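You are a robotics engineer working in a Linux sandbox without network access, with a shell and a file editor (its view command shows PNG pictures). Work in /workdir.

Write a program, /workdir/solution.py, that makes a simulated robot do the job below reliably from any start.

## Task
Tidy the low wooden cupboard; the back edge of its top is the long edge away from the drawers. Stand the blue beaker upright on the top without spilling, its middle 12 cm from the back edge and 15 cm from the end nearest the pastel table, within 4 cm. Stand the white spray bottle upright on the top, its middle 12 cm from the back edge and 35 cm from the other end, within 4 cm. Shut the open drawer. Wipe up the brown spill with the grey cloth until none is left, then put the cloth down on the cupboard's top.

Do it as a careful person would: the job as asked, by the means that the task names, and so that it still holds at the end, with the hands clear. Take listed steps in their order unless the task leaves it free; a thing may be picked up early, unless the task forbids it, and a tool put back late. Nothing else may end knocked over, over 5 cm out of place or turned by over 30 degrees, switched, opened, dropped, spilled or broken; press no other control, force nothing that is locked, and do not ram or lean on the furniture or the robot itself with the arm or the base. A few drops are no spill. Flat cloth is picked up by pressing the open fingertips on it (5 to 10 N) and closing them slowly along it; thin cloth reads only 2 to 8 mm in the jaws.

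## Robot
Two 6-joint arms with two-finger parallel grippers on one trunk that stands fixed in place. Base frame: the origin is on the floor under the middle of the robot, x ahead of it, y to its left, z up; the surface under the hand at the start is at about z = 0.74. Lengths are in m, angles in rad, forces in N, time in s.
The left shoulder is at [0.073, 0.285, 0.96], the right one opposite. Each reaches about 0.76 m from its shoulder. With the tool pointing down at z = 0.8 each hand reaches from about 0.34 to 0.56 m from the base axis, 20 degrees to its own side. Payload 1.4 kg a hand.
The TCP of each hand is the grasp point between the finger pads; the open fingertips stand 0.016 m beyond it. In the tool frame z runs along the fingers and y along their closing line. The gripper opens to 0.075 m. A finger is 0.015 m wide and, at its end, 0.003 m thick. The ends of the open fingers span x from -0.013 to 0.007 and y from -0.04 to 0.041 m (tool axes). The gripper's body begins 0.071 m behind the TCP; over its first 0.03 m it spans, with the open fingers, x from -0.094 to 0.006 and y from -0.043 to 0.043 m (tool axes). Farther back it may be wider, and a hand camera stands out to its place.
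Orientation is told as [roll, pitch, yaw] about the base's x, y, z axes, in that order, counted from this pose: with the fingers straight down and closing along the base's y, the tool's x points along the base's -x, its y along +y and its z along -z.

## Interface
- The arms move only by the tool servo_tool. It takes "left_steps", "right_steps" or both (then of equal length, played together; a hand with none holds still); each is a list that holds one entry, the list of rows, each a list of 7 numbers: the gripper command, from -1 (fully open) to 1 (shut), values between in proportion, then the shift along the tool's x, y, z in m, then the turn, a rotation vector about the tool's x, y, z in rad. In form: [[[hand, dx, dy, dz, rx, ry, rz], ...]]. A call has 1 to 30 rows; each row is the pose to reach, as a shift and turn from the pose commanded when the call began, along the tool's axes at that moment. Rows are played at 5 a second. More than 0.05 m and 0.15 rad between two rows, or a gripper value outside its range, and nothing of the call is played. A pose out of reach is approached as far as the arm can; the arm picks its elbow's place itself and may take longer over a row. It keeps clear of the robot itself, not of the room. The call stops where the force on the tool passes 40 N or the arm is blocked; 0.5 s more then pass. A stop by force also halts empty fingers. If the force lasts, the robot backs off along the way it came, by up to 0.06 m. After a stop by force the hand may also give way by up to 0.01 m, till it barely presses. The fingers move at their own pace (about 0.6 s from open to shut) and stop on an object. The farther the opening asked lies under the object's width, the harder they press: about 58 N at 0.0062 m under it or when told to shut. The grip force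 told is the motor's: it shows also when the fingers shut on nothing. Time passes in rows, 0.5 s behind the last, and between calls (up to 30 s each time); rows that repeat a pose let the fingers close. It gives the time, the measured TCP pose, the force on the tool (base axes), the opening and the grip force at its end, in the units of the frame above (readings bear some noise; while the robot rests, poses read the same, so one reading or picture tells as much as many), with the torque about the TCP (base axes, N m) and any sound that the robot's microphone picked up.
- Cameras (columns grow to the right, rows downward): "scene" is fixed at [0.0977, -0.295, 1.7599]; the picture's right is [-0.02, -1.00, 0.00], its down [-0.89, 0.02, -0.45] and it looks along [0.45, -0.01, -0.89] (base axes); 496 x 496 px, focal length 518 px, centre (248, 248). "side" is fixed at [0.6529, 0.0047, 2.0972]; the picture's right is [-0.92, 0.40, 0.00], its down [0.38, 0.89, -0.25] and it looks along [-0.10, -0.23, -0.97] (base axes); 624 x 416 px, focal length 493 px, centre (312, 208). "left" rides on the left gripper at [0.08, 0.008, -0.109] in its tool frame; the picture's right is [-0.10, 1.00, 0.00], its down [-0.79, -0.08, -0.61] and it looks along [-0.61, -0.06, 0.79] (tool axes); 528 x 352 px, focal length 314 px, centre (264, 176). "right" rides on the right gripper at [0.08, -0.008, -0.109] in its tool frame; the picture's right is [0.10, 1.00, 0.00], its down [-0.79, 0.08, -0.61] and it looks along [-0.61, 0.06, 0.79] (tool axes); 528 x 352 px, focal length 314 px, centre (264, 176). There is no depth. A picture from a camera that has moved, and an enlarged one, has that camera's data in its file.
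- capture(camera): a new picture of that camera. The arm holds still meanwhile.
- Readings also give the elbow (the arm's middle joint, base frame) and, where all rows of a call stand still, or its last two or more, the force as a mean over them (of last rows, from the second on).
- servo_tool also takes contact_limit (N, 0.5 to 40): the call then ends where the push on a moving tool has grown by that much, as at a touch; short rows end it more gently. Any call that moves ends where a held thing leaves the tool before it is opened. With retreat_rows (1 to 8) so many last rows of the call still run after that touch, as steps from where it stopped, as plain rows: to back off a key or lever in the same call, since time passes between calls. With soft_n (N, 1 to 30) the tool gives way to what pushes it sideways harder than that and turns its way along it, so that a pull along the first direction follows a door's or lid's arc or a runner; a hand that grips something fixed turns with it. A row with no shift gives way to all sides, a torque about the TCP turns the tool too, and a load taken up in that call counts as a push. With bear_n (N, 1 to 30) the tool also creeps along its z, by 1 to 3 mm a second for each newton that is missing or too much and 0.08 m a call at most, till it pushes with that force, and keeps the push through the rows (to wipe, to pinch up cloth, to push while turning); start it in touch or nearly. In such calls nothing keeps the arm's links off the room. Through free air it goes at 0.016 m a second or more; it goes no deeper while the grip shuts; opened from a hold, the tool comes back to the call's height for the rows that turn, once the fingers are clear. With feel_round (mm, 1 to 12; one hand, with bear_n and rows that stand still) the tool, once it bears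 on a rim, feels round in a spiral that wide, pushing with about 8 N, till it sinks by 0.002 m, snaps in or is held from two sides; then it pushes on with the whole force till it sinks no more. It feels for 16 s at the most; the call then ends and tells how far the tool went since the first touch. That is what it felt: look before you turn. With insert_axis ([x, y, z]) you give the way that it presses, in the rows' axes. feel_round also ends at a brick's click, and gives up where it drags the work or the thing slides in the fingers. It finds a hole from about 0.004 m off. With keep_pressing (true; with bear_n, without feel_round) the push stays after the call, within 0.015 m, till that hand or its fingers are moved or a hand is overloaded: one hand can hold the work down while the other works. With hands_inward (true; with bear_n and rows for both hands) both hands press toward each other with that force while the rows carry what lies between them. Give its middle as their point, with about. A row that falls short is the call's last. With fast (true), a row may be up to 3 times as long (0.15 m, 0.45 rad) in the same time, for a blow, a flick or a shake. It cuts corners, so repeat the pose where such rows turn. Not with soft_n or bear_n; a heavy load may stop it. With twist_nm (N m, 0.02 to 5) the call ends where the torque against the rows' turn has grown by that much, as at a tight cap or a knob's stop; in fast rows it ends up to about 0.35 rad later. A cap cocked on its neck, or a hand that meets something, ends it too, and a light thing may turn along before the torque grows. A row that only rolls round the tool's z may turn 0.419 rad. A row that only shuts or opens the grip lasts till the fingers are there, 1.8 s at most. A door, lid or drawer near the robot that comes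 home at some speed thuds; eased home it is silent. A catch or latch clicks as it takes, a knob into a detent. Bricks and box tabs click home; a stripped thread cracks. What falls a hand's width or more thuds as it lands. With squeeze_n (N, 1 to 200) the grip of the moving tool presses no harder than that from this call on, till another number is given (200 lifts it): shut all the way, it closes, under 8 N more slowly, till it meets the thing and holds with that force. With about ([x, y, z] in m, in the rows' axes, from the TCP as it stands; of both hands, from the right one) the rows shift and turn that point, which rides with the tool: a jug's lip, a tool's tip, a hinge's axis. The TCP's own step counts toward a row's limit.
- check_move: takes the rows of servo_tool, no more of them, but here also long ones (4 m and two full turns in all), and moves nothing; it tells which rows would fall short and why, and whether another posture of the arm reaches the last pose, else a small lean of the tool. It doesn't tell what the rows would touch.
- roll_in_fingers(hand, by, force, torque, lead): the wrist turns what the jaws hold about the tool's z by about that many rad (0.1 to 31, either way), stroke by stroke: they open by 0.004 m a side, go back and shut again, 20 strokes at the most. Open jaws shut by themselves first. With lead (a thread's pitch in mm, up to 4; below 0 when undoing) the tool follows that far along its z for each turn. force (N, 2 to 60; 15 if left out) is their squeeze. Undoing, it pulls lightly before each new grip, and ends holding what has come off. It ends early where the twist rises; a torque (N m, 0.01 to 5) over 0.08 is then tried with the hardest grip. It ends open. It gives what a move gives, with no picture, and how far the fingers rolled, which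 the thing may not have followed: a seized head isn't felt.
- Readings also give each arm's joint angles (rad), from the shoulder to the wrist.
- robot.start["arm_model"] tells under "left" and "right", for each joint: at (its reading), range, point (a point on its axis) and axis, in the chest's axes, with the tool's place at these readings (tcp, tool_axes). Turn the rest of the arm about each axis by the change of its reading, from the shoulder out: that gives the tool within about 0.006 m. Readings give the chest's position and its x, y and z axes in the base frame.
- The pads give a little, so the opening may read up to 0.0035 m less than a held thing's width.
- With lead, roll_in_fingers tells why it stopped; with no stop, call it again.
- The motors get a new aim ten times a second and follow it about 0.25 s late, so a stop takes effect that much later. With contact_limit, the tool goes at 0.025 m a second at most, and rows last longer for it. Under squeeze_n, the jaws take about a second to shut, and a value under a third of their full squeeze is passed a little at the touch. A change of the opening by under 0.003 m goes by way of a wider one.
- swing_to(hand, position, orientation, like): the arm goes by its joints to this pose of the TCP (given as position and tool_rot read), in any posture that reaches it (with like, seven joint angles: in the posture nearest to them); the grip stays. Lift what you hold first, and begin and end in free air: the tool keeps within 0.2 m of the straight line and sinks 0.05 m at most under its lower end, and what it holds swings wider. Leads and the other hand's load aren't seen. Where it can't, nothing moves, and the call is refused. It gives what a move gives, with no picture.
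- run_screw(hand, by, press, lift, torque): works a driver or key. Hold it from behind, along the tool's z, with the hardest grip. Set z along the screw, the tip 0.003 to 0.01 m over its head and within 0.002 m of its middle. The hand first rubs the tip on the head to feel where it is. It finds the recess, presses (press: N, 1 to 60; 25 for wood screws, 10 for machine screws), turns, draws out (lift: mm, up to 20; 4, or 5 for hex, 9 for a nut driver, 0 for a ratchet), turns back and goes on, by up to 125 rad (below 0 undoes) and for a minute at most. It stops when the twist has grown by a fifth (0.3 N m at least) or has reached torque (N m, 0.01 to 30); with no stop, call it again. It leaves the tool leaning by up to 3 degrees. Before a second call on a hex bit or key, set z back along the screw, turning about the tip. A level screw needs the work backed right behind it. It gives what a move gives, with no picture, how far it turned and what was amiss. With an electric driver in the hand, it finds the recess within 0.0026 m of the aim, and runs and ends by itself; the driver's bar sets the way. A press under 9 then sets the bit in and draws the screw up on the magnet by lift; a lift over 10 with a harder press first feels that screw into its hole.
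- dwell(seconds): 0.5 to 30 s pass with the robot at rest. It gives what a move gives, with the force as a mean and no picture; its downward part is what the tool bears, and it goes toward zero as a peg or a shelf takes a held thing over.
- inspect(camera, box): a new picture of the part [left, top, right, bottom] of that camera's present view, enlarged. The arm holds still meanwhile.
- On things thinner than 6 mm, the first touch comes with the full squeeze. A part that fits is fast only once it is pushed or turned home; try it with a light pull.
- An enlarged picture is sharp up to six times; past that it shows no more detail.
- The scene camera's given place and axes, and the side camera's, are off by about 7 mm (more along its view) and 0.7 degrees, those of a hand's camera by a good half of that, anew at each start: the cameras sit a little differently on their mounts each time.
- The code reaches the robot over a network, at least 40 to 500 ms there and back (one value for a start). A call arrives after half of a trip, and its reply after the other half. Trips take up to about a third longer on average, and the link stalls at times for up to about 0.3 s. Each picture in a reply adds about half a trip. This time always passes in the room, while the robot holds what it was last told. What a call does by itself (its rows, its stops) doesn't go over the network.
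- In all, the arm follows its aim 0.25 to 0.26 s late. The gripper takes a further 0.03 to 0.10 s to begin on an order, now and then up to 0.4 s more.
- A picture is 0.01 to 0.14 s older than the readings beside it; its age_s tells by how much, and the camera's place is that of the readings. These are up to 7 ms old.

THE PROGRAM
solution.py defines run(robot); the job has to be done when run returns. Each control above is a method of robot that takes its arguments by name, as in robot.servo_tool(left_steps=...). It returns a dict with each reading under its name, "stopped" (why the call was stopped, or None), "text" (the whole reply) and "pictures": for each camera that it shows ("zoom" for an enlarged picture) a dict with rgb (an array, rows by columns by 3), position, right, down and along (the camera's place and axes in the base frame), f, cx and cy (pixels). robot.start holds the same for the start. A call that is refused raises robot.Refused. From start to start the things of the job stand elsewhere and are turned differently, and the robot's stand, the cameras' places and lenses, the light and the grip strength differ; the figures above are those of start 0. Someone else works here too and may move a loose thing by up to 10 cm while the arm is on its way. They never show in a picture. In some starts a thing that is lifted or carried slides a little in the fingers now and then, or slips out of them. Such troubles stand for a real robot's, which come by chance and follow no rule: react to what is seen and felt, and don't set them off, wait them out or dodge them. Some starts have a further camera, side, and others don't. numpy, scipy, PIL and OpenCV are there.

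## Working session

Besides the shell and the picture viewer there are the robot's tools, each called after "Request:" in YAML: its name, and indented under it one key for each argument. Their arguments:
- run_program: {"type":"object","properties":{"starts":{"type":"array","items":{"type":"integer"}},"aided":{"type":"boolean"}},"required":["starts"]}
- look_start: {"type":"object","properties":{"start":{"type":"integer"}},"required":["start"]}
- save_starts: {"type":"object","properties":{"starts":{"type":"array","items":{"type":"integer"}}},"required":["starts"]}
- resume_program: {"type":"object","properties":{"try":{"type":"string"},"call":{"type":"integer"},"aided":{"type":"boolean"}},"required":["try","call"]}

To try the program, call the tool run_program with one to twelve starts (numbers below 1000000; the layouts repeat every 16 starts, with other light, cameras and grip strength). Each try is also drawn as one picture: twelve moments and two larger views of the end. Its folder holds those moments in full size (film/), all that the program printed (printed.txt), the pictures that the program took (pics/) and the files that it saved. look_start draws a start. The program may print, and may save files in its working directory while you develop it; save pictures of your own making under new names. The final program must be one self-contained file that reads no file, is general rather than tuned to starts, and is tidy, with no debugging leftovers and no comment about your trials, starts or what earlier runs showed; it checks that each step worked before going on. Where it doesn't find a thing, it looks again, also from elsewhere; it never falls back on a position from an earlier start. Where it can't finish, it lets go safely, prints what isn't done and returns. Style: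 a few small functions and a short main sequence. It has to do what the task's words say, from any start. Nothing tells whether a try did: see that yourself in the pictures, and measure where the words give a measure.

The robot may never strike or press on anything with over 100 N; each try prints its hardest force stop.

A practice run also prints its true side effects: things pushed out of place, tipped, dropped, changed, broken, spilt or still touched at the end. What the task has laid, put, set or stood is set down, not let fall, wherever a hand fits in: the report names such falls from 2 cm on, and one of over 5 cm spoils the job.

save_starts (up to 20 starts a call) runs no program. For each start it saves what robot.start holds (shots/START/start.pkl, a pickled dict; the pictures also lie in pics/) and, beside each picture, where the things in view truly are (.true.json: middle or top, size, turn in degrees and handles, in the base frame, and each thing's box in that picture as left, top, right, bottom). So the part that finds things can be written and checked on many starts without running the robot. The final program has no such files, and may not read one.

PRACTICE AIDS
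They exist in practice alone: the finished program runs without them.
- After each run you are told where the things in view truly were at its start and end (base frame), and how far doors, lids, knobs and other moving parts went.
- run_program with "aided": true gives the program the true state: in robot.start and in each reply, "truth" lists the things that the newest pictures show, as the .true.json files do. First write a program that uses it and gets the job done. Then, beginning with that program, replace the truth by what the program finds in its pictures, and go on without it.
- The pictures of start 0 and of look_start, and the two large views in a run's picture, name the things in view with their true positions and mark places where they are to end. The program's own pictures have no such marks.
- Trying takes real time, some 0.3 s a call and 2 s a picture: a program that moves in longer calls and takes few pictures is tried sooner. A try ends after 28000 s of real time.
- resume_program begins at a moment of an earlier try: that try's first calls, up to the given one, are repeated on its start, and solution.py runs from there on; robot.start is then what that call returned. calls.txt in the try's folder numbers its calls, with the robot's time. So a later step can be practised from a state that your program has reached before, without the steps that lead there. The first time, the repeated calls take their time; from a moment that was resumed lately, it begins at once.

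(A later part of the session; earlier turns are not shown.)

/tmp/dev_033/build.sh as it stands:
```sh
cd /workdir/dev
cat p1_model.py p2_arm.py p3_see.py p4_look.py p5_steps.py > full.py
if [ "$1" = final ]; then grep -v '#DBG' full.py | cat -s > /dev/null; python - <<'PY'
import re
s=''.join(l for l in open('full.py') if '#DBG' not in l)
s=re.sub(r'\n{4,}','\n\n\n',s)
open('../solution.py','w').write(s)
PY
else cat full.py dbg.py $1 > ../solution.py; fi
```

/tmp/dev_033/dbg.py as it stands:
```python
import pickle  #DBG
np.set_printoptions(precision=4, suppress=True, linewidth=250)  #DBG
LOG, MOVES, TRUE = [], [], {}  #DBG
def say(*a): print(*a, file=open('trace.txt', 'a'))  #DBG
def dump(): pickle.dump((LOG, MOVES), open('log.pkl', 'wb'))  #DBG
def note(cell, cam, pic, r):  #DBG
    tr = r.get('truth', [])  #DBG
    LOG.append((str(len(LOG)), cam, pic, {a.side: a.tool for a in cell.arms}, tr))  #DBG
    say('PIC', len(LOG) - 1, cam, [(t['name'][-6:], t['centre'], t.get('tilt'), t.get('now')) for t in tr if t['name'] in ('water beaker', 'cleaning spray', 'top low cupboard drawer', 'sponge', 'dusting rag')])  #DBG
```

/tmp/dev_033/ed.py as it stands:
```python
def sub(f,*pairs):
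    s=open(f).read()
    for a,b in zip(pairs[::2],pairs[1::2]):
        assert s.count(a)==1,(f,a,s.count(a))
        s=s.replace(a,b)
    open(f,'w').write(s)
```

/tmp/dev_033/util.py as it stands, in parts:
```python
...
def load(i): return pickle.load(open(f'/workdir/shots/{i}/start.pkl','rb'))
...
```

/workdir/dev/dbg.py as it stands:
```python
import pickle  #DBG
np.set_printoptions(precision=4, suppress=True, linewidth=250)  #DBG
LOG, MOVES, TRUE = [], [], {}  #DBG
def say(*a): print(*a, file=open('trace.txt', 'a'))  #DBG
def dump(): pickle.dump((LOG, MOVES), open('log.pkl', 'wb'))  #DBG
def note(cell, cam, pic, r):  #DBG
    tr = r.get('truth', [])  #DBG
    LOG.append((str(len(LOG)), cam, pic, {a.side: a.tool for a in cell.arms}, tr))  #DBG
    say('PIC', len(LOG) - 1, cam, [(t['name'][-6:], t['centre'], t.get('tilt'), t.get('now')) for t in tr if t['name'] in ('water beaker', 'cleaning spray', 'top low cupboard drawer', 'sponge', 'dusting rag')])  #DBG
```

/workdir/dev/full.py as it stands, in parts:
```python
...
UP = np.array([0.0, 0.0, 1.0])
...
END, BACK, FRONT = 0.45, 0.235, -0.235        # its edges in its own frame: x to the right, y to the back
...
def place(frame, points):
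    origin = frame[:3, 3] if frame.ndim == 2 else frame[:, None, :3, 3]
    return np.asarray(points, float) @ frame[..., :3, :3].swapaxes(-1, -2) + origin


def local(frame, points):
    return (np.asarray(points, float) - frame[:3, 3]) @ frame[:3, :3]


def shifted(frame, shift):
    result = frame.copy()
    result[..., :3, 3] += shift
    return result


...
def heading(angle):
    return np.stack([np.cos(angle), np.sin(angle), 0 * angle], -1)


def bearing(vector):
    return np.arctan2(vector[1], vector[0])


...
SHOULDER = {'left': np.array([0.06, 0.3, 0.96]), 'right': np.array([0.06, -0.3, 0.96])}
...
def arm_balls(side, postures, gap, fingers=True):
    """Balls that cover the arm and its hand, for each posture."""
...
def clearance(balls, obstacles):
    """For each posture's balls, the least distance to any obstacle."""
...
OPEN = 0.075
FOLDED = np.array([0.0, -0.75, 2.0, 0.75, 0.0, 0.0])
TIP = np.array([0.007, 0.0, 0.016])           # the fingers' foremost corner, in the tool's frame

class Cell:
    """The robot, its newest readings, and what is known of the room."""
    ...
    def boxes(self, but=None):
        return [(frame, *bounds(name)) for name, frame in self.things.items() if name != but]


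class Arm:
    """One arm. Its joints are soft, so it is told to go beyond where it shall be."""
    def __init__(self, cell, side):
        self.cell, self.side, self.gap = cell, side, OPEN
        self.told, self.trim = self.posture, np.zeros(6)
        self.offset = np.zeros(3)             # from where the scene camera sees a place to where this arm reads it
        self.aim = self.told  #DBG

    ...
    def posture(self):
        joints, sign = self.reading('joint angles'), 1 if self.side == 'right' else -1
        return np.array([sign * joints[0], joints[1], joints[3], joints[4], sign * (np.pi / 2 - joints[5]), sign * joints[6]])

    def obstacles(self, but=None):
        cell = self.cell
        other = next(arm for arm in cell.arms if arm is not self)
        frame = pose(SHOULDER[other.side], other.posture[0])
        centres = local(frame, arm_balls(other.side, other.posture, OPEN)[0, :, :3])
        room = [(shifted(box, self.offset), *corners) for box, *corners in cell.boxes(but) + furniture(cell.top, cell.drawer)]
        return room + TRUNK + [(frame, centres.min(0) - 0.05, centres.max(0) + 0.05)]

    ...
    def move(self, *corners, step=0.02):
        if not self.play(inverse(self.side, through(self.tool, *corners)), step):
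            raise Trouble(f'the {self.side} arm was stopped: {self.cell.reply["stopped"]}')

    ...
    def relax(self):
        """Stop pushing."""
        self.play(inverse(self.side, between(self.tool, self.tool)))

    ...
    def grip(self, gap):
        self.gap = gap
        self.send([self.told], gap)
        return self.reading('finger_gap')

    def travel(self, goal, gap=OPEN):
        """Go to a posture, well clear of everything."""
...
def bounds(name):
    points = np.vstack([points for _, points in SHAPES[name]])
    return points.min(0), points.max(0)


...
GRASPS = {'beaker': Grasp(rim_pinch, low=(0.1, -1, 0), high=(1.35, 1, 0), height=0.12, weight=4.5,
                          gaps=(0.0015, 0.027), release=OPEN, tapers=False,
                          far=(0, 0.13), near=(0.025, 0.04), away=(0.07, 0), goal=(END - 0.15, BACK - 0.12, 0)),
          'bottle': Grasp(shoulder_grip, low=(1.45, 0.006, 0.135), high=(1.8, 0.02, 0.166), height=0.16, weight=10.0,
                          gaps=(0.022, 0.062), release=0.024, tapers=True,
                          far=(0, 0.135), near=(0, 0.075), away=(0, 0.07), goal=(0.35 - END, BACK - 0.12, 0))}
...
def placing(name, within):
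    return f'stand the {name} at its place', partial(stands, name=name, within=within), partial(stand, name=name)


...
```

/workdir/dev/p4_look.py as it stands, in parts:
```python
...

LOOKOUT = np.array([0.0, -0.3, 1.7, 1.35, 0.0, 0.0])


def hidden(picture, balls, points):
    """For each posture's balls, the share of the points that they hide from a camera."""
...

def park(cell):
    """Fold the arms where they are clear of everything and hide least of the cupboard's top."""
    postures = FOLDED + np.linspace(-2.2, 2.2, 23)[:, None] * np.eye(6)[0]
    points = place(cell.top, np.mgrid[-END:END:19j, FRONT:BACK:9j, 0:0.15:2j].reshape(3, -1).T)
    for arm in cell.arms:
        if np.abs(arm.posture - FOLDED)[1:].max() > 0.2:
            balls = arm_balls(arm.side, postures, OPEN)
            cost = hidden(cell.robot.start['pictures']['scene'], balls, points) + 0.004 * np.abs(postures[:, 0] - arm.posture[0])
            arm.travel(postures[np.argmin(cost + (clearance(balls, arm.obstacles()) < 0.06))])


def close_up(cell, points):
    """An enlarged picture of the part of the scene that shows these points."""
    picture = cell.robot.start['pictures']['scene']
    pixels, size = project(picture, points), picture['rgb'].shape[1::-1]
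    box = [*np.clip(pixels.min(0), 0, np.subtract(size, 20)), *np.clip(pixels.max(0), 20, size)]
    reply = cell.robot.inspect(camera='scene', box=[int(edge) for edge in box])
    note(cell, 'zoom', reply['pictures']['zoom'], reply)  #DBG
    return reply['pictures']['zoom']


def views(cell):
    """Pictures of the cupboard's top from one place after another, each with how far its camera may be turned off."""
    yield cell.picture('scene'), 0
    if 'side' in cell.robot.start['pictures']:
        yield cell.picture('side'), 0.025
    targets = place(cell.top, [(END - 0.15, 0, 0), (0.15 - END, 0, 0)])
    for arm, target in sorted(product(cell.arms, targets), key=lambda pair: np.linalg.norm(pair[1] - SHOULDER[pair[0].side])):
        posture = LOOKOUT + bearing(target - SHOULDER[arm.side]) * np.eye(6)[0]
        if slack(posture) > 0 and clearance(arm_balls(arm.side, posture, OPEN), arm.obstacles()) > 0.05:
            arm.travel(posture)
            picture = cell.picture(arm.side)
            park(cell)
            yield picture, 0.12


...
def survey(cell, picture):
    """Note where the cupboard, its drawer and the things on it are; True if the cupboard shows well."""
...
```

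View /workdir/dev/v.png

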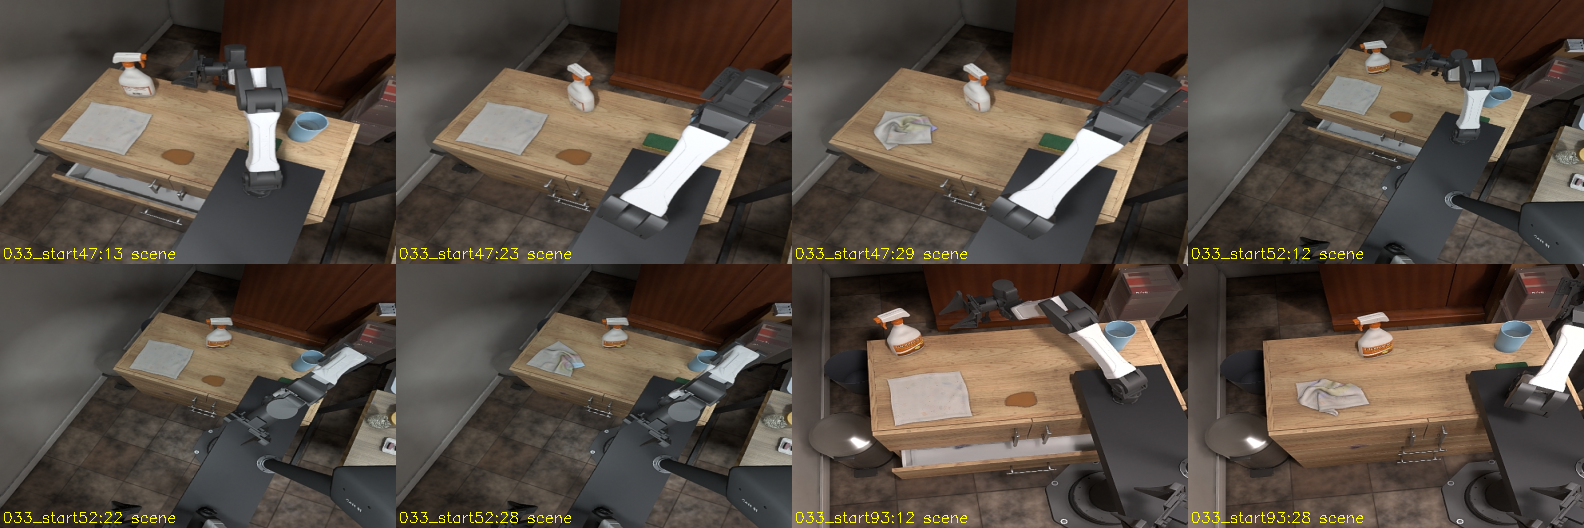

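```bash
cd /workdir/dev; export OMP_NUM_THREADS=1; python - <<'E'
from ed import sub
sub('p4_look.py','''hide least of the cupboard's top."""''','''hide least of the cupboard's top and the things on it."""''',
'''0:0.15:2j].reshape(3, -1).T)
''','''0:0.15:2j].reshape(3, -1).T)
    points = np.vstack([points, *(place(frame, np.linspace(low, high, 60)) for frame, low, high in cell.boxes())])
''')
E
bash build.sh
cat > t_park.py <<'E'
import sys,time,os
exec(open('full.py').read()); exec(open('dbg.py').read())
from util import tile
np.set_printoptions(precision=2,suppress=True,linewidth=200)
say=lambda *a:None
class R: pass
for d in sys.argv[1:]:
    L=pickle.load(open(f'/workdir/runs/{d}/log.pkl','rb'))[0]; pic=L[0][2]
    r=R(); r.start={'pictures':{'scene':pic}}
    for side,y in (('left',0.8),('right',-1.2)):
        q=FOLDED; r.start[side+'_joint angles']=[y,q[1],0,q[2],q[3],np.pi/2,0]
    cell=Cell(r); survey(cell,pic)
    for n in GRASPS: cell.things[n]=shifted(cell.things[n],place(cell.top,GRASPS[n].goal)-cell.things[n][:3,3])
    postures = FOLDED + np.linspace(-2.2, 2.2, 23)[:, None] * np.eye(6)[0]
    points = place(cell.top, np.mgrid[-END:END:19j, FRONT:BACK:9j, 0:0.15:2j].reshape(3, -1).T)
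    points = np.vstack([points, *(place(frame, np.linspace(low, high, 60)) for frame, low, high in cell.boxes())])
    arm=cell.arms[1]
    balls=arm_balls(arm.side,postures,OPEN); ok=clearance(balls,arm.obstacles())>=0.06
    f=lambda v:' '.join('%2d'%min(99,100*x) if o else ' .' for x,o in zip(v,ok))
    print(d[4:],'all',f(hidden(pic,balls,points)))
    print(d[4:],'bea',f(hidden(pic,balls,place(cell.things['beaker'],np.linspace(*bounds('beaker'),20)))))
E
python t_park.py 033_start{47,52,70,93,50,67,112}
```

```text
start47 all 40 40 38  .  .  . 41 50 56 59 57 54 50 46 46 43 40 40  .  .  .  .  .
start47 bea 99 99 99  .  .  . 90 80 75 70 70 70 70 80 95 99 99 99  .  .  .  .  .
start52 all 31 33 34  .  .  . 35 38 40 43 43 43 41 38 35 32 31 33  .  .  .  .  .
start52 bea 50 70 75  .  .  . 99 99 99 95 85 80 70 60 55 50 45 65  .  .  .  .  .
start70 all  4  3  3  .  .  . 13 19 24 30 40 30 27 11  8  5  4  4  .  .  .  .  .
start70 bea  0  0  0  .  .  . 40 80 99 99 99 80 10  0  0  0  0  0  .  .  .  .  .
start93 all  9  9 10  .  .  . 22 25 26 35 40 40 39 35 24 19 10 13  .  .  .  .  .
start93 bea  0  0  0  .  .  . 85 99 99 99 99 99 99 75  0  0  0  5  .  .  .  .  .
start50 all  0  0  0  .  .  .  0  0  0  0  1  2  1  1  0  0  0  0  .  .  .  .  .
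start50 bea  0  0  0  .  .  .  0  0  0  0  0  0  0  0  0  0  0  0  .  .  .  .  .
start67 all  0  0  0  .  .  .  0  0  0  0  1  2  3  2  2  0  0  0  .  .  .  .  .
start67 bea  0  0  0  .  .  .  0  0  0  0  0  0  0  0  0  0  0  0  .  .  .  .  .
start112 all  2  2  2  .  .  . 21 23 32 32 26 25 22 11  8  5  2  2  .  .  .  .  .
start112 bea  0  0  0  .  .  . 85 80 90 55  5  0  0  0  0  0  0  0  .  .  .  .  .
```

```bash
cd /workdir/dev; export OMP_NUM_THREADS=1; cat > t_park.py <<'E'
import sys,time,os
exec(open('full.py').read()); exec(open('dbg.py').read())
from util import tile
np.set_printoptions(precision=2,suppress=True,linewidth=200)
say=lambda *a:None
class R: pass
for d in sys.argv[1:]:
    L=pickle.load(open(f'/workdir/runs/{d}/log.pkl','rb'))[0]; pic=L[0][2]
    r=R(); r.start={'pictures':{'scene':pic}}
    for side,y in (('left',-0.8),('right',-1.2)):
        q=FOLDED; r.start[side+'_joint angles']=[y,q[1],0,q[2],q[3],np.pi/2,0]
    cell=Cell(r); survey(cell,pic)
    for n in GRASPS: cell.things[n]=shifted(cell.things[n],place(cell.top,GRASPS[n].goal)-cell.things[n][:3,3])
    points = place(cell.top, np.mgrid[-END:END:19j, FRONT:BACK:9j, 0:0.15:2j].reshape(3, -1).T)
    points = np.vstack([points, *(place(frame, np.linspace(low, high, 60)) for frame, low, high in cell.boxes())])
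    arm=cell.arms[1]
    for name,q in (('fold',FOLDED),('low ',np.array([0,1.0,1.6,-1.0,0,0]))):
        postures = q + np.linspace(-2.2, 2.2, 23)[:, None] * np.eye(6)[0]
        balls=arm_balls(arm.side,postures,OPEN); ok=clearance(balls,arm.obstacles())>=0.06
        f=lambda v:' '.join('%2d'%min(99,100*x) if o else ' .' for x,o in zip(v,ok))
        print(d[4:],name,'all',f(hidden(pic,balls,points)))
        print(d[4:],name,'bea',f(hidden(pic,balls,place(cell.things['beaker'],np.linspace(*bounds('beaker'),20)))))
E
python t_park.py 033_start{47,52,70,93,112,60} 032_start{30,31,6}
```

```text
start47 fold all 40 40 38  .  .  . 41 50 56 59 57 54 50 46 46 43 40 40  .  .  .  .  .
start47 fold bea 99 99 99  .  .  . 90 80 75 70 70 70 70 80 95 99 99 99  .  .  .  .  .
start47 low  all  .  .  .  .  .  .  .  .  .  .  .  . 10  6  3  1  0  .  .  .  .  .  .
start47 low  bea  .  .  .  .  .  .  .  .  .  .  .  .  0  0  0  0  0  .  .  .  .  .  .
start52 fold all 31 33 34  .  .  . 35 38 40 43 43 43 41 38 35 32 31 33  .  .  .  .  .
start52 fold bea 50 70 75  .  .  . 99 99 99 95 85 80 70 60 55 50 45 65  .  .  .  .  .
start52 low  all  .  .  .  .  .  .  .  .  .  .  .  . 10  6  3  1  0  .  .  .  .  .  .
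start52 low  bea  .  .  .  .  .  .  .  .  .  .  .  .  0  0  0  0  0  .  .  .  .  .  .
start70 fold all  4  3  3  .  .  . 13 19 24 30 40 30 27 11  8  5  4  4  .  .  .  .  .
start70 fold bea  0  0  0  .  .  . 40 80 99 99 99 80 10  0  0  0  0  0  .  .  .  .  .
start70 low  all  .  .  .  .  .  .  .  .  .  .  .  . 16  5  2  1  0  .  .  .  .  .  .
start70 low  bea  .  .  .  .  .  .  .  .  .  .  .  .  0  0  0  0  0  .  .  .  .  .  .
start93 fold all  9  9 10  .  .  . 22 25 26 35 40 40 39 35 24 19 10 13  .  .  .  .  .
start93 fold bea  0  0  0  .  .  . 85 99 99 99 99 99 99 75  0  0  0  5  .  .  .  .  .
start93 low  all  .  .  .  .  .  .  .  .  .  .  .  . 12  7  4  2  1  .  .  .  .  .  .
start93 low  bea  .  .  .  .  .  .  .  .  .  .  .  .  0  0  0  0  0  .  .  .  .  .  .
start112 fold all  2  2  2  .  .  . 21 23 32 32 26 25 22 11  8  5  2  2  .  .  .  .  .
start112 fold bea  0  0  0  .  .  . 85 80 90 55  5  0  0  0  0  0  0  0  .  .  .  .  .
start112 low  all  .  .  .  .  .  .  .  .  .  .  .  .  .  .  .  0  0  .  .  .  .  .  .
start112 low  bea  .  .  .  .  .  .  .  .  .  .  .  .  .  .  .  0  0  .  .  .  .  .  .
start60 fold all  5  4  3  .  .  .  9 25 32 40 42 41 37 32 25 14  7  4  .  .  .  .  .
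start60 fold bea  0  0  0  .  .  .  0 99 99 99 95 75 50 20  0  0  0  0  .  .  .  .  .
start60 low  all  .  .  .  .  .  .  .  .  .  .  .  .  .  .  7  0  0  .  .  .  .  .  .
start60 low  bea  .  .  .  .  .  .  .  .  .  .  .  .  .  .  0  0  0  .  .  .  .  .  .
start30 fold all  9 10 15  .  .  . 40 41 38 34 31 28 27 13 10  8  9 10  .  .  .  .  .
start30 fold bea  0  0 30  .  .  . 99 90 60 35  5  0  0  0  0  0  0  0  .  .  .  .  .
start30 low  all  .  .  .  .  .  .  .  .  .  .  .  .  7  2  0  0  0  .  .  .  .  .  .
start30 low  bea  .  .  .  .  .  .  .  .  .  .  .  .  0  0  0  0  0  .  .  .  .  .  .
start31 fold all  2  1  1  .  .  . 10 15 23 34 30 33 11  7  4  2  1  1  .  .  .  .  .
start31 fold bea  0  0  0  .  .  . 40 65 99 99 99 80  0  0  0  0  0  0  .  .  .  .  .
start31 low  all  .  .  .  .  .  .  .  .  .  .  .  . 10  4  2  1  0  .  .  .  .  .  .
start31 low  bea  .  .  .  .  .  .  .  .  .  .  .  .  0  0  0  0  0  .  .  .  .  .  .
start6 fold all  3  3  2  .  .  .  8 13 20 25 32 26 28 11  7  4  3  2  .  .  .  .  .
start6 fold bea  0  0  0  .  .  . 20 50 85 99 99 99 60  0  0  0  0  0  .  .  .  .  .
start6 low  all  .  .  .  .  .  .  .  .  .  .  .  . 23  6  3  1  1  .  .  .  .  .  .
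start6 low  bea  .  .  .  .  .  .  .  .  .  .  .  .  0  0  0  0  0  .  .  .  .  .  .
```

```bash
cd /workdir/dev; export OMP_NUM_THREADS=1; python - <<'E'
from ed import sub
s=open('p4_look.py').read()
a=s.index('def park('); b=s.index('def close_up(')
new='''def park(cell):
    """Rest the arms, folded or else held out low, clear of everything and where they hide least from the scene camera."""
    points = np.vstack([place(cell.top, np.mgrid[-END:END:19j, FRONT:BACK:9j, 0:0.15:2j].reshape(3, -1).T),
                        *(place(frame, np.linspace(low, high, 60)) for frame, low, high in cell.boxes())])
    postures = np.array([(yaw, *bends) for bends in (FOLDED, HELD_OUT) for yaw in np.linspace(-2.2, 2.2, 23)])
    for arm in cell.arms:
        if not arm.parked:
            balls = arm_balls(arm.side, postures, OPEN)
            cost = (hidden(cell.robot.start['pictures']['scene'], balls, points) + (clearance(balls, arm.obstacles()) < 0.06)
                    + 0.004 * np.abs(postures[:, 0] - arm.posture[0]) + 0.15 * (postures[:, 1] > 0))
            arm.travel(postures[cost.argmin()])
            arm.parked = True


'''
open('p4_look.py','w').write(s[:a]+new+s[b:])
sub('p4_look.py',"LOOKOUT = np.array([0.0, -0.3, 1.7, 1.35, 0.0, 0.0])\n","# Postures, but for the yaw.\nFOLDED, HELD_OUT, LOOKOUT = (-0.75, 2.0, 0.75, 0, 0), (1.0, 1.6, -1.0, 0, 0), (-0.3, 1.7, 1.35, 0, 0)\n",
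"posture = LOOKOUT + bearing(target - SHOULDER[arm.side]) * np.eye(6)[0]","posture = np.array([bearing(target - SHOULDER[arm.side]), *LOOKOUT])")
sub('p2_arm.py',"FOLDED = np.array([0.0, -0.75, 2.0, 0.75, 0.0, 0.0])\n","",
"self.cell, self.side, self.gap = cell, side, OPEN","self.cell, self.side, self.gap, self.parked = cell, side, OPEN, False",
"""        self.gap = gap
        ends, obstacles""","""        self.gap, self.parked = gap, False
        ends, obstacles""")
E
sed -i 's/q=FOLDED;/q=(0,*FOLDED);/' t_plan.py t_park.py
cat > x_test.py <<'E'

# fault injection: exercise the recovery paths
_spot_all, _rub, _views, STATE = spot_all, Arm.rub, views, {'fake': {'beaker': 1, 'bottle': 1}, 'rubs': 0}
_approach = approach
def approach(cell, name):
    if STATE['fake'][name]:
        STATE['fake'][name] = 0
        a = np.random.default_rng(int(1e4 * cell.top[0, 3])).uniform(0, 6.28) + len(name) * (name == 'beaker')
        for k in range(12):
            d = 0.08 * heading(np.array(a + k * 0.5))
            p = local(cell.top, cell.things[name][:3, 3] + d)
            if abs(p[0]) < 0.39 and abs(p[1]) < 0.18: break
        say('FAKE', name, d, p)
        cell.things[name] = shifted(cell.things[name], d)
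    return _approach(cell, name)
def rub(self, target, force):
    STATE['rubs'] += 1
    if STATE['rubs'] == 2:
        say('FAKE drop'); self.relax(); self.grip(OPEN); self.move(shifted(self.tool, 0.05 * UP)); self.grip(0); return
    _rub(self, target, force)
Arm.rub = rub
_stands = stands
def stands(cell, name, within):
    if within < 0.03: return _stands(cell, name, within)
    global views
    def views(cell):
        g = _views(cell)
        for picture, span in g:
            if span > 0.1: yield picture, span
    try:
        say('HANDVIEW', _stands(cell, name, within))
    except Trouble as t:
        say('HANDVIEW', t)
    views = _views
    return _stands(cell, name, within)
STEPS = (placing('beaker', 0.027), placing('bottle', 0.027), *STEPS[2:4], placing('beaker', 0.035), placing('bottle', 0.035))
E
bash build.sh x_test.py; python -m pyflakes full.py 2>&1 | grep -v "say\|note\|dump\|MOVES" ; python t_plan.py wipe 0
```

```text
python3.13: No module named pyflakes
0Traceback (most recent call last):
  File "/workdir/dev/t_plan.py", line 18, in <module>
    if 'wipe' in what: [plan_wipe(a,np.array([-.278,-.085,0]),0.11,np.array([(-.08,-.185,0),(.045,-.185,0),(.045,-.075,0),(-.08,-.075,0)])) for a in cell.arms]
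                        ~~~~~~~~~^^^^^^^^^^^^^^^^^^^^^^^^^^^^^^^^^^^^^^^^^^^^^^^^^^^^^^^^^^^^^^^^^^^^^^^^^^^^^^^^^^^^^^^^^^^^^^^^^^^^^^^^^^
  File "<string>", line 1008, in plan_wipe
  File "<string>", line 1008, in <genexpr>
  File "<string>", line 36, in place
ValueError: setting an array element with a sequence. The requested array has an inhomogeneous shape after 1 dimensions. The detected shape was (2,) + inhomogeneous part.
```

Request:
run_program:
  starts: [47,52,0,1,2,10]

```text
start 47: the program ran to its end; ended at 535 s after 186 calls; force stops 0; side effects: none; picture: runs/035_start47/film.png
truly, at the start (base frame, m): water beaker middle [0.245, -0.687, 0.805], turned 91.0 degrees; low cupboard top top [0.3, -0.515, 0.74], turned -180.0 degrees; cleaning spray middle [0.572, -0.639, 0.875], turned 17.0 degrees; top low cupboard drawer middle [0.3, -0.325, 0.355], slid to 0.1 (shut 0.0, open 0.365); dusting rag middle [0.578, -0.422, 0.743]; sponge middle [0.1, -0.525, 0.756]
truly, at the end (base frame, m): water beaker middle [0.005, -0.614, 0.805], turned 60.0 degrees; low cupboard top top [0.3, -0.515, 0.74], turned -180.0 degrees; cleaning spray middle [0.396, -0.629, 0.875], turned -34.0 degrees; top low cupboard drawer middle [0.3, -0.425, 0.355], slid to -0.0 (shut 0.0, open 0.365); dusting rag middle [0.526, -0.421, 0.751]
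truly, parts that move: top low cupboard drawer slides from 0 (shut) to 365 (open) mm: 100 at the start, -0 to 100 on the way, -0 at the end; left low cupboard door turns from 0 (shut) to 108 (open) degrees: 0 at the start, 0 to 0 on the way, 0 at the end; cleaning spray trigger turns from 0 (shut) to 20 (open) degrees: -0 at the start, -0 to -0 on the way, -0 at the end; right low cupboard door turns from 0 (shut) to 108 (open) degrees: 0 at the start, 0 to 0 on the way, 0 at the end
Trouble: the cloth is not in the fingers
Done: stand the beaker at its place
Done: stand the bottle at its place
Done: shut the drawer
Done: wipe up the spill and put the cloth down

start 52: the program ran to its end; ended at 546 s after 174 calls; force stops 0; side effects: none; picture: runs/035_start52/film.png
truly, at the start (base frame, m): water beaker middle [0.174, -0.652, 0.805], turned 43.0 degrees; low cupboard top top [0.3, -0.515, 0.74], turned -180.0 degrees; cleaning spray middle [0.544, -0.632, 0.875], turned -139.0 degrees; top low cupboard drawer middle [0.3, -0.325, 0.355], slid to 0.1 (shut 0.0, open 0.365); dusting rag middle [0.578, -0.422, 0.743]; sponge middle [0.017, -0.47, 0.756]
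truly, at the end (base frame, m): water beaker middle [0.007, -0.621, 0.805], turned 13.0 degrees; low cupboard top top [0.3, -0.515, 0.74], turned -180.0 degrees; cleaning spray middle [0.397, -0.606, 0.875], turned -147.0 degrees; top low cupboard drawer middle [0.3, -0.425, 0.355], slid to -0.0 (shut 0.0, open 0.365); dusting rag middle [0.538, -0.404, 0.754]
truly, parts that move: top low cupboard drawer slides from 0 (shut) to 365 (open) mm: 100 at the start, -0 to 100 on the way, -0 at the end; cleaning spray trigger turns from 0 (shut) to 20 (open) degrees: -0 at the start, -0 to -0 on the way, -0 at the end; right low cupboard door turns from 0 (shut) to 108 (open) degrees: 0 at the start, 0 to 0 on the way, 0 at the end; left low cupboard door turns from 0 (shut) to 108 (open) degrees: 0 at the start, 0 to 0 on the way, 0 at the end; bottom low cupboard drawer slides from 0 (shut) to 365 (open) mm: 0 at the start, 0 to 0 on the way, 0 at the end
Trouble: the cloth is not in the fingers
Done: stand the beaker at its place
Done: stand the bottle at its place
Done: shut the drawer
Done: wipe up the spill and put the cloth down

start 0: the program ran to its end; ended at 460 s after 152 calls; force stops 0; side effects: none; picture: runs/035_start0/film.png
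truly, at the start (base frame, m): water beaker middle [0.464, -0.585, 0.805], turned 99.0 degrees; low cupboard top top [0.506, -0.364, 0.74], turned -135.0 degrees; cleaning spray middle [0.787, -0.207, 0.875], turned 121.0 degrees; top low cupboard drawer middle [0.371, -0.23, 0.355], slid to 0.1 (shut 0.0, open 0.365); dusting rag middle [0.637, -0.102, 0.743]; sponge middle [0.385, -0.421, 0.756]; left low cupboard door middle [0.496, -0.039, 0.61], turned to 0.0 degrees (shut 0.0, open 108.0); right low cupboard door middle [0.181, -0.355, 0.61], turned to 0.0 degrees (shut 0.0, open 108.0)
truly, at the end (base frame, m): water beaker middle [0.366, -0.648, 0.805], turned 81.0 degrees; low cupboard top top [0.506, -0.364, 0.74], turned -135.0 degrees; cleaning spray middle [0.645, -0.36, 0.875], turned 136.0 degrees; top low cupboard drawer middle [0.442, -0.301, 0.355], slid to -0.0 (shut 0.0, open 0.365); dusting rag middle [0.343, -0.238, 0.738]
truly, parts that move: top low cupboard drawer slides from 0 (shut) to 365 (open) mm: 100 at the start, -0 to 100 on the way, -0 at the end; left low cupboard door turns from 0 (shut) to 108 (open) degrees: 0 at the start, 0 to 0 on the way, 0 at the end; right low cupboard door turns from 0 (shut) to 108 (open) degrees: 0 at the start, 0 to 0 on the way, 0 at the end; cleaning spray trigger turns from 0 (shut) to 20 (open) degrees: -0 at the start, -0 to -0 on the way, -0 at the end
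Trouble: the beaker is not where it was
Trouble: the cloth is not in the fingers
Trouble: out of reach
Trouble: out of reach
Trouble: out of reach
Trouble: out of reach
Trouble: out of reach
Done: stand the beaker at its place
Done: stand the bottle at its place
Done: shut the drawer
Not done: wipe up the spill and put the cloth down

start 1: the program ran to its end; ended at 423 s after 177 calls; force stops 0; side effects: none; picture: runs/035_start1/film.png
truly, at the start (base frame, m): water beaker middle [0.697, 0.473, 0.805], turned 16.0 degrees; low cupboard top top [0.506, 0.435, 0.74], turned -45.0 degrees; cleaning spray middle [0.355, 0.828, 0.875], turned -115.0 degrees; top low cupboard drawer middle [0.371, 0.301, 0.355], slid to 0.1 (shut 0.0, open 0.365); dusting rag middle [0.243, 0.566, 0.743]; sponge middle [0.595, 0.241, 0.756]; left low cupboard door middle [0.181, 0.425, 0.61], turned to 0.0 degrees (shut 0.0, open 108.0); right low cupboard door middle [0.496, 0.11, 0.61], turned to 0.0 degrees (shut 0.0, open 108.0)
truly, at the end (base frame, m): water beaker middle [0.796, 0.293, 0.805], turned -11.0 degrees; low cupboard top top [0.506, 0.435, 0.74], turned -45.0 degrees; cleaning spray middle [0.51, 0.581, 0.875], turned -163.0 degrees; top low cupboard drawer middle [0.442, 0.371, 0.355], slid to -0.0 (shut 0.0, open 0.365); dusting rag middle [0.255, 0.556, 0.758]
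truly, parts that move: top low cupboard drawer slides from 0 (shut) to 365 (open) mm: 100 at the start, -0 to 100 on the way, -0 at the end; left low cupboard door turns from 0 (shut) to 108 (open) degrees: 0 at the start, 0 to 0 on the way, 0 at the end; right low cupboard door turns from 0 (shut) to 108 (open) degrees: 0 at the start, 0 to 0 on the way, 0 at the end; cleaning spray trigger turns from 0 (shut) to 20 (open) degrees: -0 at the start, -0 to -0 on the way, -0 at the end
Trouble: the cloth is not in the fingers
Done: stand the beaker at its place
Done: stand the bottle at its place
Done: shut the drawer
Done: wipe up the spill and put the cloth down

start 2: the program ran to its end; ended at 446 s after 157 calls; force stops 0; side effects: none; picture: runs/035_start2/film.png
truly, at the start (base frame, m): water beaker middle [0.509, -0.489, 0.805], turned -16.0 degrees; low cupboard top top [0.576, -0.293, 0.74], turned -135.0 degrees; cleaning spray middle [0.794, -0.265, 0.875], turned -9.0 degrees; top low cupboard drawer middle [0.442, -0.159, 0.355], slid to 0.1 (shut 0.0, open 0.365); dusting rag middle [0.708, -0.031, 0.743]; lid middle [0.006, -0.701, 0.877], turned -135.0 degrees; sponge middle [0.342, -0.465, 0.756]; spare rice jar middle [0.006, -0.701, 0.807], turned -135.0 degrees; white dish middle [-0.156, -0.693, 0.747], turned -135.0 degrees
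truly, at the end (base frame, m): water beaker middle [0.446, -0.584, 0.805], turned -36.0 degrees; low cupboard top top [0.576, -0.293, 0.74], turned -135.0 degrees; cleaning spray middle [0.713, -0.306, 0.875], turned -2.0 degrees; top low cupboard drawer middle [0.513, -0.23, 0.355], slid to -0.0 (shut 0.0, open 0.365); dusting rag middle [0.426, -0.165, 0.748]; lid middle [0.006, -0.701, 0.877], turned -135.0 degrees; spare rice jar middle [0.006, -0.701, 0.807], turned -135.0 degrees; white dish middle [-0.156, -0.693, 0.747], turned -135.0 degrees
truly, parts that move: top low cupboard drawer slides from 0 (shut) to 365 (open) mm: 100 at the start, -0 to 100 on the way, -0 at the end; cleaning spray trigger turns from 0 (shut) to 20 (open) degrees: -0 at the start, -0 to -0 on the way, -0 at the end; right low cupboard door turns from 0 (shut) to 108 (open) degrees: 0 at the start, 0 to 0.2 on the way, -0 at the end; left low cupboard door turns from 0 (shut) to 108 (open) degrees: 0 at the start, 0 to 0 on the way, 0 at the end
Trouble: the beaker is not where it was
Trouble: the cloth is not in the fingers
Trouble: out of reach
Trouble: out of reach
Trouble: out of reach
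Trouble: out of reach
Trouble: out of reach
Done: stand the beaker at its place
Done: stand the bottle at its place
Done: shut the drawer
Not done: wipe up the spill and put the cloth down

start 10: the program ran to its end; ended at 566 s after 211 calls; force stops 0; side effects: none; picture: runs/035_start10/film.png
truly, at the start (base frame, m): water beaker middle [0.631, -0.565, 0.805], turned -62.0 degrees; low cupboard top top [0.506, -0.435, 0.74], turned -135.0 degrees; cleaning spray middle [0.772, -0.385, 0.875], turned 63.0 degrees; top low cupboard drawer middle [0.371, -0.301, 0.355], slid to 0.1 (shut 0.0, open 0.365); dusting rag middle [0.637, -0.173, 0.743]; sponge middle [0.366, -0.511, 0.756]; right low cupboard door middle [0.181, -0.425, 0.61], turned to 0.0 degrees (shut 0.0, open 108.0)
truly, at the end (base frame, m): water beaker middle [0.38, -0.733, 0.805], turned -97.0 degrees; low cupboard top top [0.506, -0.435, 0.74], turned -135.0 degrees; cleaning spray middle [0.632, -0.436, 0.875], turned -26.0 degrees; top low cupboard drawer middle [0.442, -0.371, 0.355], slid to -0.0 (shut 0.0, open 0.365); dusting rag middle [0.601, -0.195, 0.755]; lid middle [-0.065, -0.843, 0.877], turned -135.0 degrees
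truly, parts that move: top low cupboard drawer slides from 0 (shut) to 365 (open) mm: 100 at the start, -0 to 100 on the way, -0 at the end; right low cupboard door turns from 0 (shut) to 108 (open) degrees: 0 at the start, 0 to 0 on the way, 0 at the end; cleaning spray trigger turns from 0 (shut) to 20 (open) degrees: -0 at the start, -0 to -0 on the way, -0 at the end; left low cupboard door turns from 0 (shut) to 108 (open) degrees: 0 at the start, 0 to 0 on the way, 0 at the end
Trouble: the beaker is not where it was
Trouble: the cloth is not in the fingers
Done: stand the beaker at its place
Done: stand the bottle at its place
Done: shut the drawer
Done: wipe up the spill and put the cloth down
```

```bash
cd /workdir/runs; for s in 47 52 0 1 2 10; do echo "== $s"; grep "FAKE\|HANDVIEW\|^sight\|TROUBLE\|aligned\|^cloth\|stains\|plan wipe\|bare\|OFF" 035_start$s/trace.txt | cut -c1-110 | sed 's/  */ /g' | uniq | head -44 | tr '\n' ';'; echo; done; cd ../dev; export OMP_NUM_THREADS=1; python rep.py 035 >/dev/null
```

```text
== 47
OFF beaker [-0.248 0.0665 -0. ];FAKE beaker [-0.054 0.059 0. ] [0.1047 0.1212 0. ];sight beaker 0.51 [-0.0055 -0.0041 0.0103] [-3.2 3.1 4.7] MOVED;sight beaker 0.71 [-0.0011 -0.0002 -0.0024] [-3.6 1.2 6.5] ;OFF beaker [-0.0083 -0.0053 -0. ];OFF bottle [-0.172 0.015 -0. ];FAKE bottle [-0.0683 0.0416 0. ] [-0.2046 0.0869 0. ];sight bottle 0.26 [ 0.0059 -0.0105 -0.0186] [-3. 0.2 -4. ] MOVED;sight bottle 0.3 [0.0021 0.0009 0.0075] [-4.5 2.2 -2.3] ;OFF bottle [0.0005 0.0072 0. ];cloth 0.112500004 [-0.2775 -0.078 0. ];plan wipe left -1.2817 [0.0009 0.3301 0.0076 0.3468 0.0094 0.3485];plan wipe right 0.0146 [ 0.0052 3.6608 0.0061 0.2555 -0.0218 0. ];bare 0.0;FAKE drop;TROUBLE the cloth is not in the fingers;stains 2436 [-0.0154 -0.1289 0. ];cloth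 0.07070234 [-0.009 -0.1545 0. ];plan wipe left -1.2817 [ 0. 3.2844 -0.0028 0.3551 0.0018 0.357 ];plan wipe right 0.0046 [ 0.0049 1.5285 -0.6645 0.8767 0.1429 0. ];bare 0.0;stains 0 ;cloth 0.05699069 [-0.1965 -0.0945 0. ];aligned 0.13 [-1.3 3.9 -0. ];OFF beaker [-0.0089 -0.0069 -0. ];HANDVIEW True;OFF beaker [-0.0082 -0.0052 -0. ];aligned 0.13 [-1.3 2.2 1.4];aligned 0.12 [-2.4 -0.8 0.2];OFF bottle [-0.0002 0.0071 0. ];HANDVIEW True;OFF bottle [ 0.0005 0.0074 -0. ];
== 52
OFF beaker [-0.1703 0.0336 0. ];FAKE beaker [ 0.0776 -0.0194 0. ] [0.0522 0.1685 0. ];sight beaker 0.87 [0.0032 0.0134 0.0139] [ 0.4 -1.9 -6.2] MOVED;sight beaker 0.68 [-0.0003 -0.0086 -0.0094] [-1.1 1.4 -3. ] ;OFF beaker [0.0001 0.0027 0. ];OFF bottle [-0.1426 0.015 -0. ];FAKE bottle [0.0799 0.0031 0. ] [-0.3226 0.1273 0. ];sight bottle 0.19 [ 0.0009 -0.0049 -0.0096] [-0.6 0.5 -2.3] MOVED;sight bottle 0.23 [0.0061 0.0033 0.006 ] [ 0.4 -1.7 -0. ] ;OFF bottle [ 0.0053 -0.0132 0. ];cloth 0.114 [-0.279 -0.081 0. ];plan wipe left -1.2817 [ 0.0017 -4. 0.0111 0.3575 0.0062 0.3586];plan wipe right 0.0146 [ 0.0036 -4. -0.0079 0.3021 0.0191 0.0519];bare 0.0;FAKE drop;TROUBLE the cloth is not in the fingers;stains 2469 [-0.0148 -0.1329 0. ];cloth 0.06590699 [-0.009 -0.1605 0. ];plan wipe left -1.2817 [ 0.0001 -0.2686 -0.0087 0.3453 0.0001 0.3472];plan wipe right 0.004 [ 0.0072 -4. -0.6806 0.9368 0.039 0.0261];bare 0.0;stains 0 ;cloth 0.068686046 [-0.219 -0.1005 0. ];aligned 0.13 [ 0.4 -0.4 1.9];OFF beaker [0.003 0.0011 0. ];HANDVIEW True;OFF beaker [ 0.0001 0.0027 -0. ];aligned 0.14 [ 0.4 -0.3 1.9];aligned 0.13 [-0.8 0.6 1.2];OFF bottle [ 0.0074 -0.0136 0. ];HANDVIEW True;OFF bottle [ 0.0054 -0.0132 0. ];
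== 0
OFF beaker [-0.116 0.024 -0. ];FAKE beaker [0.0573 0.0558 0. ] [ 0.104 0.1404 -0. ];sight beaker 0.75 [-0.0596 -0.0698 0.0153] [-4. 0.2 -5.8] ;TROUBLE the beaker is not where it was;OFF beaker [-0.116 0.024 -0. ];sight beaker 0.57 [-0.0007 -0.0124 0.016 ] [-5.6 -0.6 -0.5] ;sight beaker 0.72 [-0.0109 0.0014 -0.0068] [-4.2 -0.5 -0.9] ;OFF beaker [-0.0022 -0.0023 0. ];OFF bottle [-0.2114 -0.0201 0. ];FAKE bottle [0.0395 0.0696 0. ] [-0.3886 0.0739 -0. ];sight bottle 0.32 [-0.0051 0.0144 0.0164] [-3.4 -3.7 -4.5] MOVED;sight bottle 0.44 [ 0.0039 -0.0024 -0.0007] [-2.4 -2.5 -4.7] ;OFF bottle [-0.004 -0.0116 -0. ];cloth 0.112500004 [-0.2805 -0.0795 0. ];plan wipe left -1.2817 [ 0. 0.6646 -0.0098 0.3535 0.0032 0.3553];plan wipe right 0.0133 [ 0.0136 3.4643 -0.0051 0.4956 0.1816 0.1166];bare 0.0;FAKE drop;TROUBLE the cloth is not in the fingers;stains 2591 [-0.0155 -0.1319 0. ];cloth 0.0555 [-0.0345 -0.171 0. ];plan wipe left -1.2817 [ 0. 0.6289 -0.0025 0.3455 -0.0131 0.3471];plan wipe right -10.0016 [0.0005 4. 0.0012 0.5455 0.0075 0.1506];TROUBLE out of reach;stains 2499 [-0.0175 -0.1336 0. ];cloth 0.0555 [-0.0345 -0.171 0. ];plan wipe left -1.2817 [ 0. 3.5428 0.0088 0.3502 -0.002 0.3521];plan wipe right -10.0016 [ 0.0005 3.2666 0.0021 0.5468 -0.0062 0.1506];TROUBLE out of reach;stains 2482 [-0.0171 -0.1329 0. ];cloth 0.055772096 [-0.0345 -0.1695 0. ];plan wipe left -1.2817 [ 0.0002 2.7302 0.0066 0.3505 -0.0083 0.3519];plan wipe right -10.0016 [ 0.0008 -2.4989 0.013 0.5439 0.0014 0.1403];TROUBLE out of reach;stains 2474 [-0.0169 -0.1327 0. ];cloth 0.055772096 [-0.0345 -0.1695 0. ];plan wipe left -1.2817 [ 0. 4. -0.0101 0.349 -0.0069 0.3511];plan wipe right -10.0016 [ 0.0008 3.4525 -0.0051 0.5451 -0.011 0.1603];TROUBLE out of reach;stains 2449 [-0.0169 -0.1324 0. ];cloth 0.055772096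 [-0.0345 -0.1695 0. ];plan wipe left -1.2817 [ 0.0006 -1.9842 -0.0055 0.3525 0.0075 0.3542];plan wipe right -10.0016 [ 0.0008 -2.7305 -0.0137 0.5435 0.0086 0.1416];TROUBLE out of reach;
== 1
OFF beaker [-0.1936 0.0605 -0. ];FAKE beaker [-0.0772 0.0211 0. ] [ 0.0367 0.1362 -0. ];sight beaker 0.61 [0.0042 0.0063 0.0261] [ 2.5 -3.1 6.4] MOVED;sight beaker 0.79 [-0.0006 0.0017 -0.0064] [-0.1 3.1 -1.1] ;OFF beaker [ 0.002 0.0006 -0. ];OFF bottle [-0.2778 0.0629 0. ];FAKE bottle [-0.0421 -0.068 0. ] [-0.36 0.1 -0. ];sight bottle 0.41 [-0.0236 -0.0064 0.0034] [-2.3 3. -0.3] MOVED;sight bottle 0.47 [ 0.0044 0.0096 -0.0009] [-0.7 2.7 -0.7] ;OFF bottle [-0.0009 -0.0001 0. ];cloth 0.1095 [-0.276 -0.078 0. ];plan wipe left 0.015 [ 0.0004 0.507 -0.0012 0.155 -0.0021 0.1479];plan wipe right -1.2817 [ 0.0001 -0.642 0.0027 0.3524 0.0019 0.3535];bare 0.0;FAKE drop;TROUBLE the cloth is not in the fingers;stains 2566 [-0.0144 -0.1249 0. ];cloth 0.0555 [-0.027 -0.171 0. ];plan wipe left 0.015 [ 0. -4. 0.0007 0.1485 0.0013 0.1498];plan wipe right -1.2817 [ 0.0005 4. -0.0057 0.3529 0.0015 0.3547];bare 0.0;stains 0 ;cloth 0.052158143 [-0.27 -0.069 0. ];aligned 0.23 [ 4.3 -0.4 -0.5];OFF beaker [-0.5377 -0.2736 0. ];HANDVIEW False;OFF beaker [ 0.002 0.0006 -0. ];aligned 0.23 [ 4.3 -0.4 -0.4];OFF bottle [-0.0059 -0.0005 -0. ];HANDVIEW True;OFF bottle [-0.0009 -0.0002 -0. ];
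== 2
OFF beaker [-0.1181 -0.0174 0. ];FAKE beaker [-0.0749 0.0281 0. ] [0.2141 0.0239 0. ];sight beaker 0.35 [ 0.0796 -0.0221 0.0049] [-1.5 0.1 0.5] ;TROUBLE the beaker is not where it was;OFF beaker [-0.1181 -0.0176 -0. ];sight beaker 0.58 [0.0014 0.0036 0.0034] [-1.5 0.1 2.8] ;sight beaker 0.59 [-0.0071 0.0022 -0.0012] [-1.9 -1. -4.7] ;OFF beaker [-0.0043 0.0068 0. ];OFF bottle [-0.0848 0.027 0. ];FAKE bottle [-0.0798 0.0061 0. ] [-0.1333 0.0807 -0. ];sight bottle 0.34 [-0.022 0.0038 0.0054] [-1.6 0.9 -1.3] MOVED;sight bottle 0.35 [ 0.0054 -0.0028 -0. ] [-2. 1. -1.4] ;OFF bottle [ 0.0025 -0.0038 -0. ];cloth 0.11338605 [-0.2835 -0.0855 0. ];plan wipe left -1.2817 [0. 3.0014 0.012 0.3534 0.0078 0.3557];plan wipe right 0.0101 [ 0.0287 3.6245 -0.0025 0.7782 0.0047 0.1961];bare 0.0;FAKE drop;TROUBLE the cloth is not in the fingers;stains 2477 [-0.0196 -0.138 0. ];cloth 0.054 [-0.054 -0.1725 0. ];plan wipe left -1.2817 [ 0. 3.8204 0.004 0.3526 -0.0005 0.3546];plan wipe right -1.2833 [0. 2.098 0.0055 0.0688 0.0363 0.2091];TROUBLE out of reach;stains 2428 [-0.0196 -0.139 0. ];cloth 0.054 [-0.054 -0.1725 0. ];plan wipe left -1.2817 [ 0. 2.7811 -0.0169 0.3483 0.0014 0.3501];plan wipe right -1.2833 [ 0. -3.2713 0.0042 0.0664 -0.0024 0.219 ];TROUBLE out of reach;stains 2365 [-0.0202 -0.1392 0. ];cloth 0.054 [-0.054 -0.1725 0. ];plan wipe left -1.2817 [ 0. -1.264 -0.0028 0.3503 0.0027 0.3528];plan wipe right -1.2834 [ 0. 1.2987 0.0063 0.0629 -0.011 0.2106];TROUBLE out of reach;stains 2375 [-0.02 -0.1395 0. ];cloth 0.054 [-0.054 -0.1725 0. ];plan wipe left -1.2817 [ 0. -2.1561 0.0025 0.3564 0.0013 0.3582];plan wipe right -1.2834 [ 0. 2.6069 -0.0013 0.0617 -0.0169 0.2092];TROUBLE out of reach;stains 2399 [-0.0195 -0.1392 0. ];cloth 0.054 [-0.054 -0.1725 0. ];plan wipe left -1.2817 [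 0. 1.9991 -0.0017 0.352 -0.0027 0.3538];plan wipe right -1.2834 [0. 0.5404 0.0019 0.0633 0.0161 0.2102];TROUBLE out of reach;
== 10
OFF beaker [-0.2945 0.0734 -0. ];FAKE beaker [-0.006 0.0798 0. ] [-0.0473 0.1284 0. ];sight beaker 0.43 [ 0.0051 -0.102 0.0236] [ 3. -4.2 -11.6] ;TROUBLE the beaker is not where it was;OFF beaker [-0.2947 0.0733 0. ];sight beaker 0.61 [ 0.0001 -0.0287 0.0235] [-2.1 -6.9 1.3] ;sight beaker 0.76 [-0.0035 -0.003 -0.0035] [-0.9 -6.3 0.2] ;OFF beaker [-0.003 0.0189 0. ];OFF bottle [-0.1182 0.0428 -0. ];FAKE bottle [-0.0281 0.0749 0. ] [-0.2521 0.0854 0. ];sight bottle 0.27 [-0.0243 0.0076 -0.0122] [-3.2 -1.1 0.4] MOVED;sight bottle 0.31 [0.0018 0.0003 0.003 ] [-2.8 -1.8 -0.7] ;OFF bottle [-0.1004 0.0472 -0. ];sight bottle 0.31 [0.004 0.0039 0.003 ] [-0.4 -3.6 0.3] ;sight bottle 0.29 [0.0062 0.0049 0.0077] [-0.6 -3.2 1. ] ;OFF bottle [ 0.015 -0.0136 -0. ];cloth 0.111 [-0.2715 -0.078 0. ];plan wipe left -1.2817 [ 0. -1.5888 0.0111 0.3514 -0.0072 0.3525];plan wipe right 0.0141 [ 0.0144 3.4658 -0.005 0.4071 -0.01 0.2013];bare 0.0;FAKE drop;TROUBLE the cloth is not in the fingers;stains 2451 [-0.0117 -0.1277 0. ];cloth 0.0735 [ 0.0075 -0.153 0. ];plan wipe left -1.2817 [ 0. -0.2297 0.0082 0.353 -0.0141 0.3543];plan wipe right 0.0083 [ 0.0156 -1.9452 0.1698 0.9072 0.1889 0.1798];bare 0.0;stains 0 ;cloth 0.049134888 [-0.2235 -0.093 0. ];aligned 0.12 [-3.6 -3.9 -2.1];OFF beaker [ 0.0197 0.0185 -0. ];HANDVIEW True;OFF beaker [-0.0032 0.0187 0. ];aligned 0.14 [-3.6 -3.9 -1.7];OFF bottle [ 0.001 -0.0555 0. ];HANDVIEW False;OFF bottle [ 0.0149 -0.0135 -0. ];
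```

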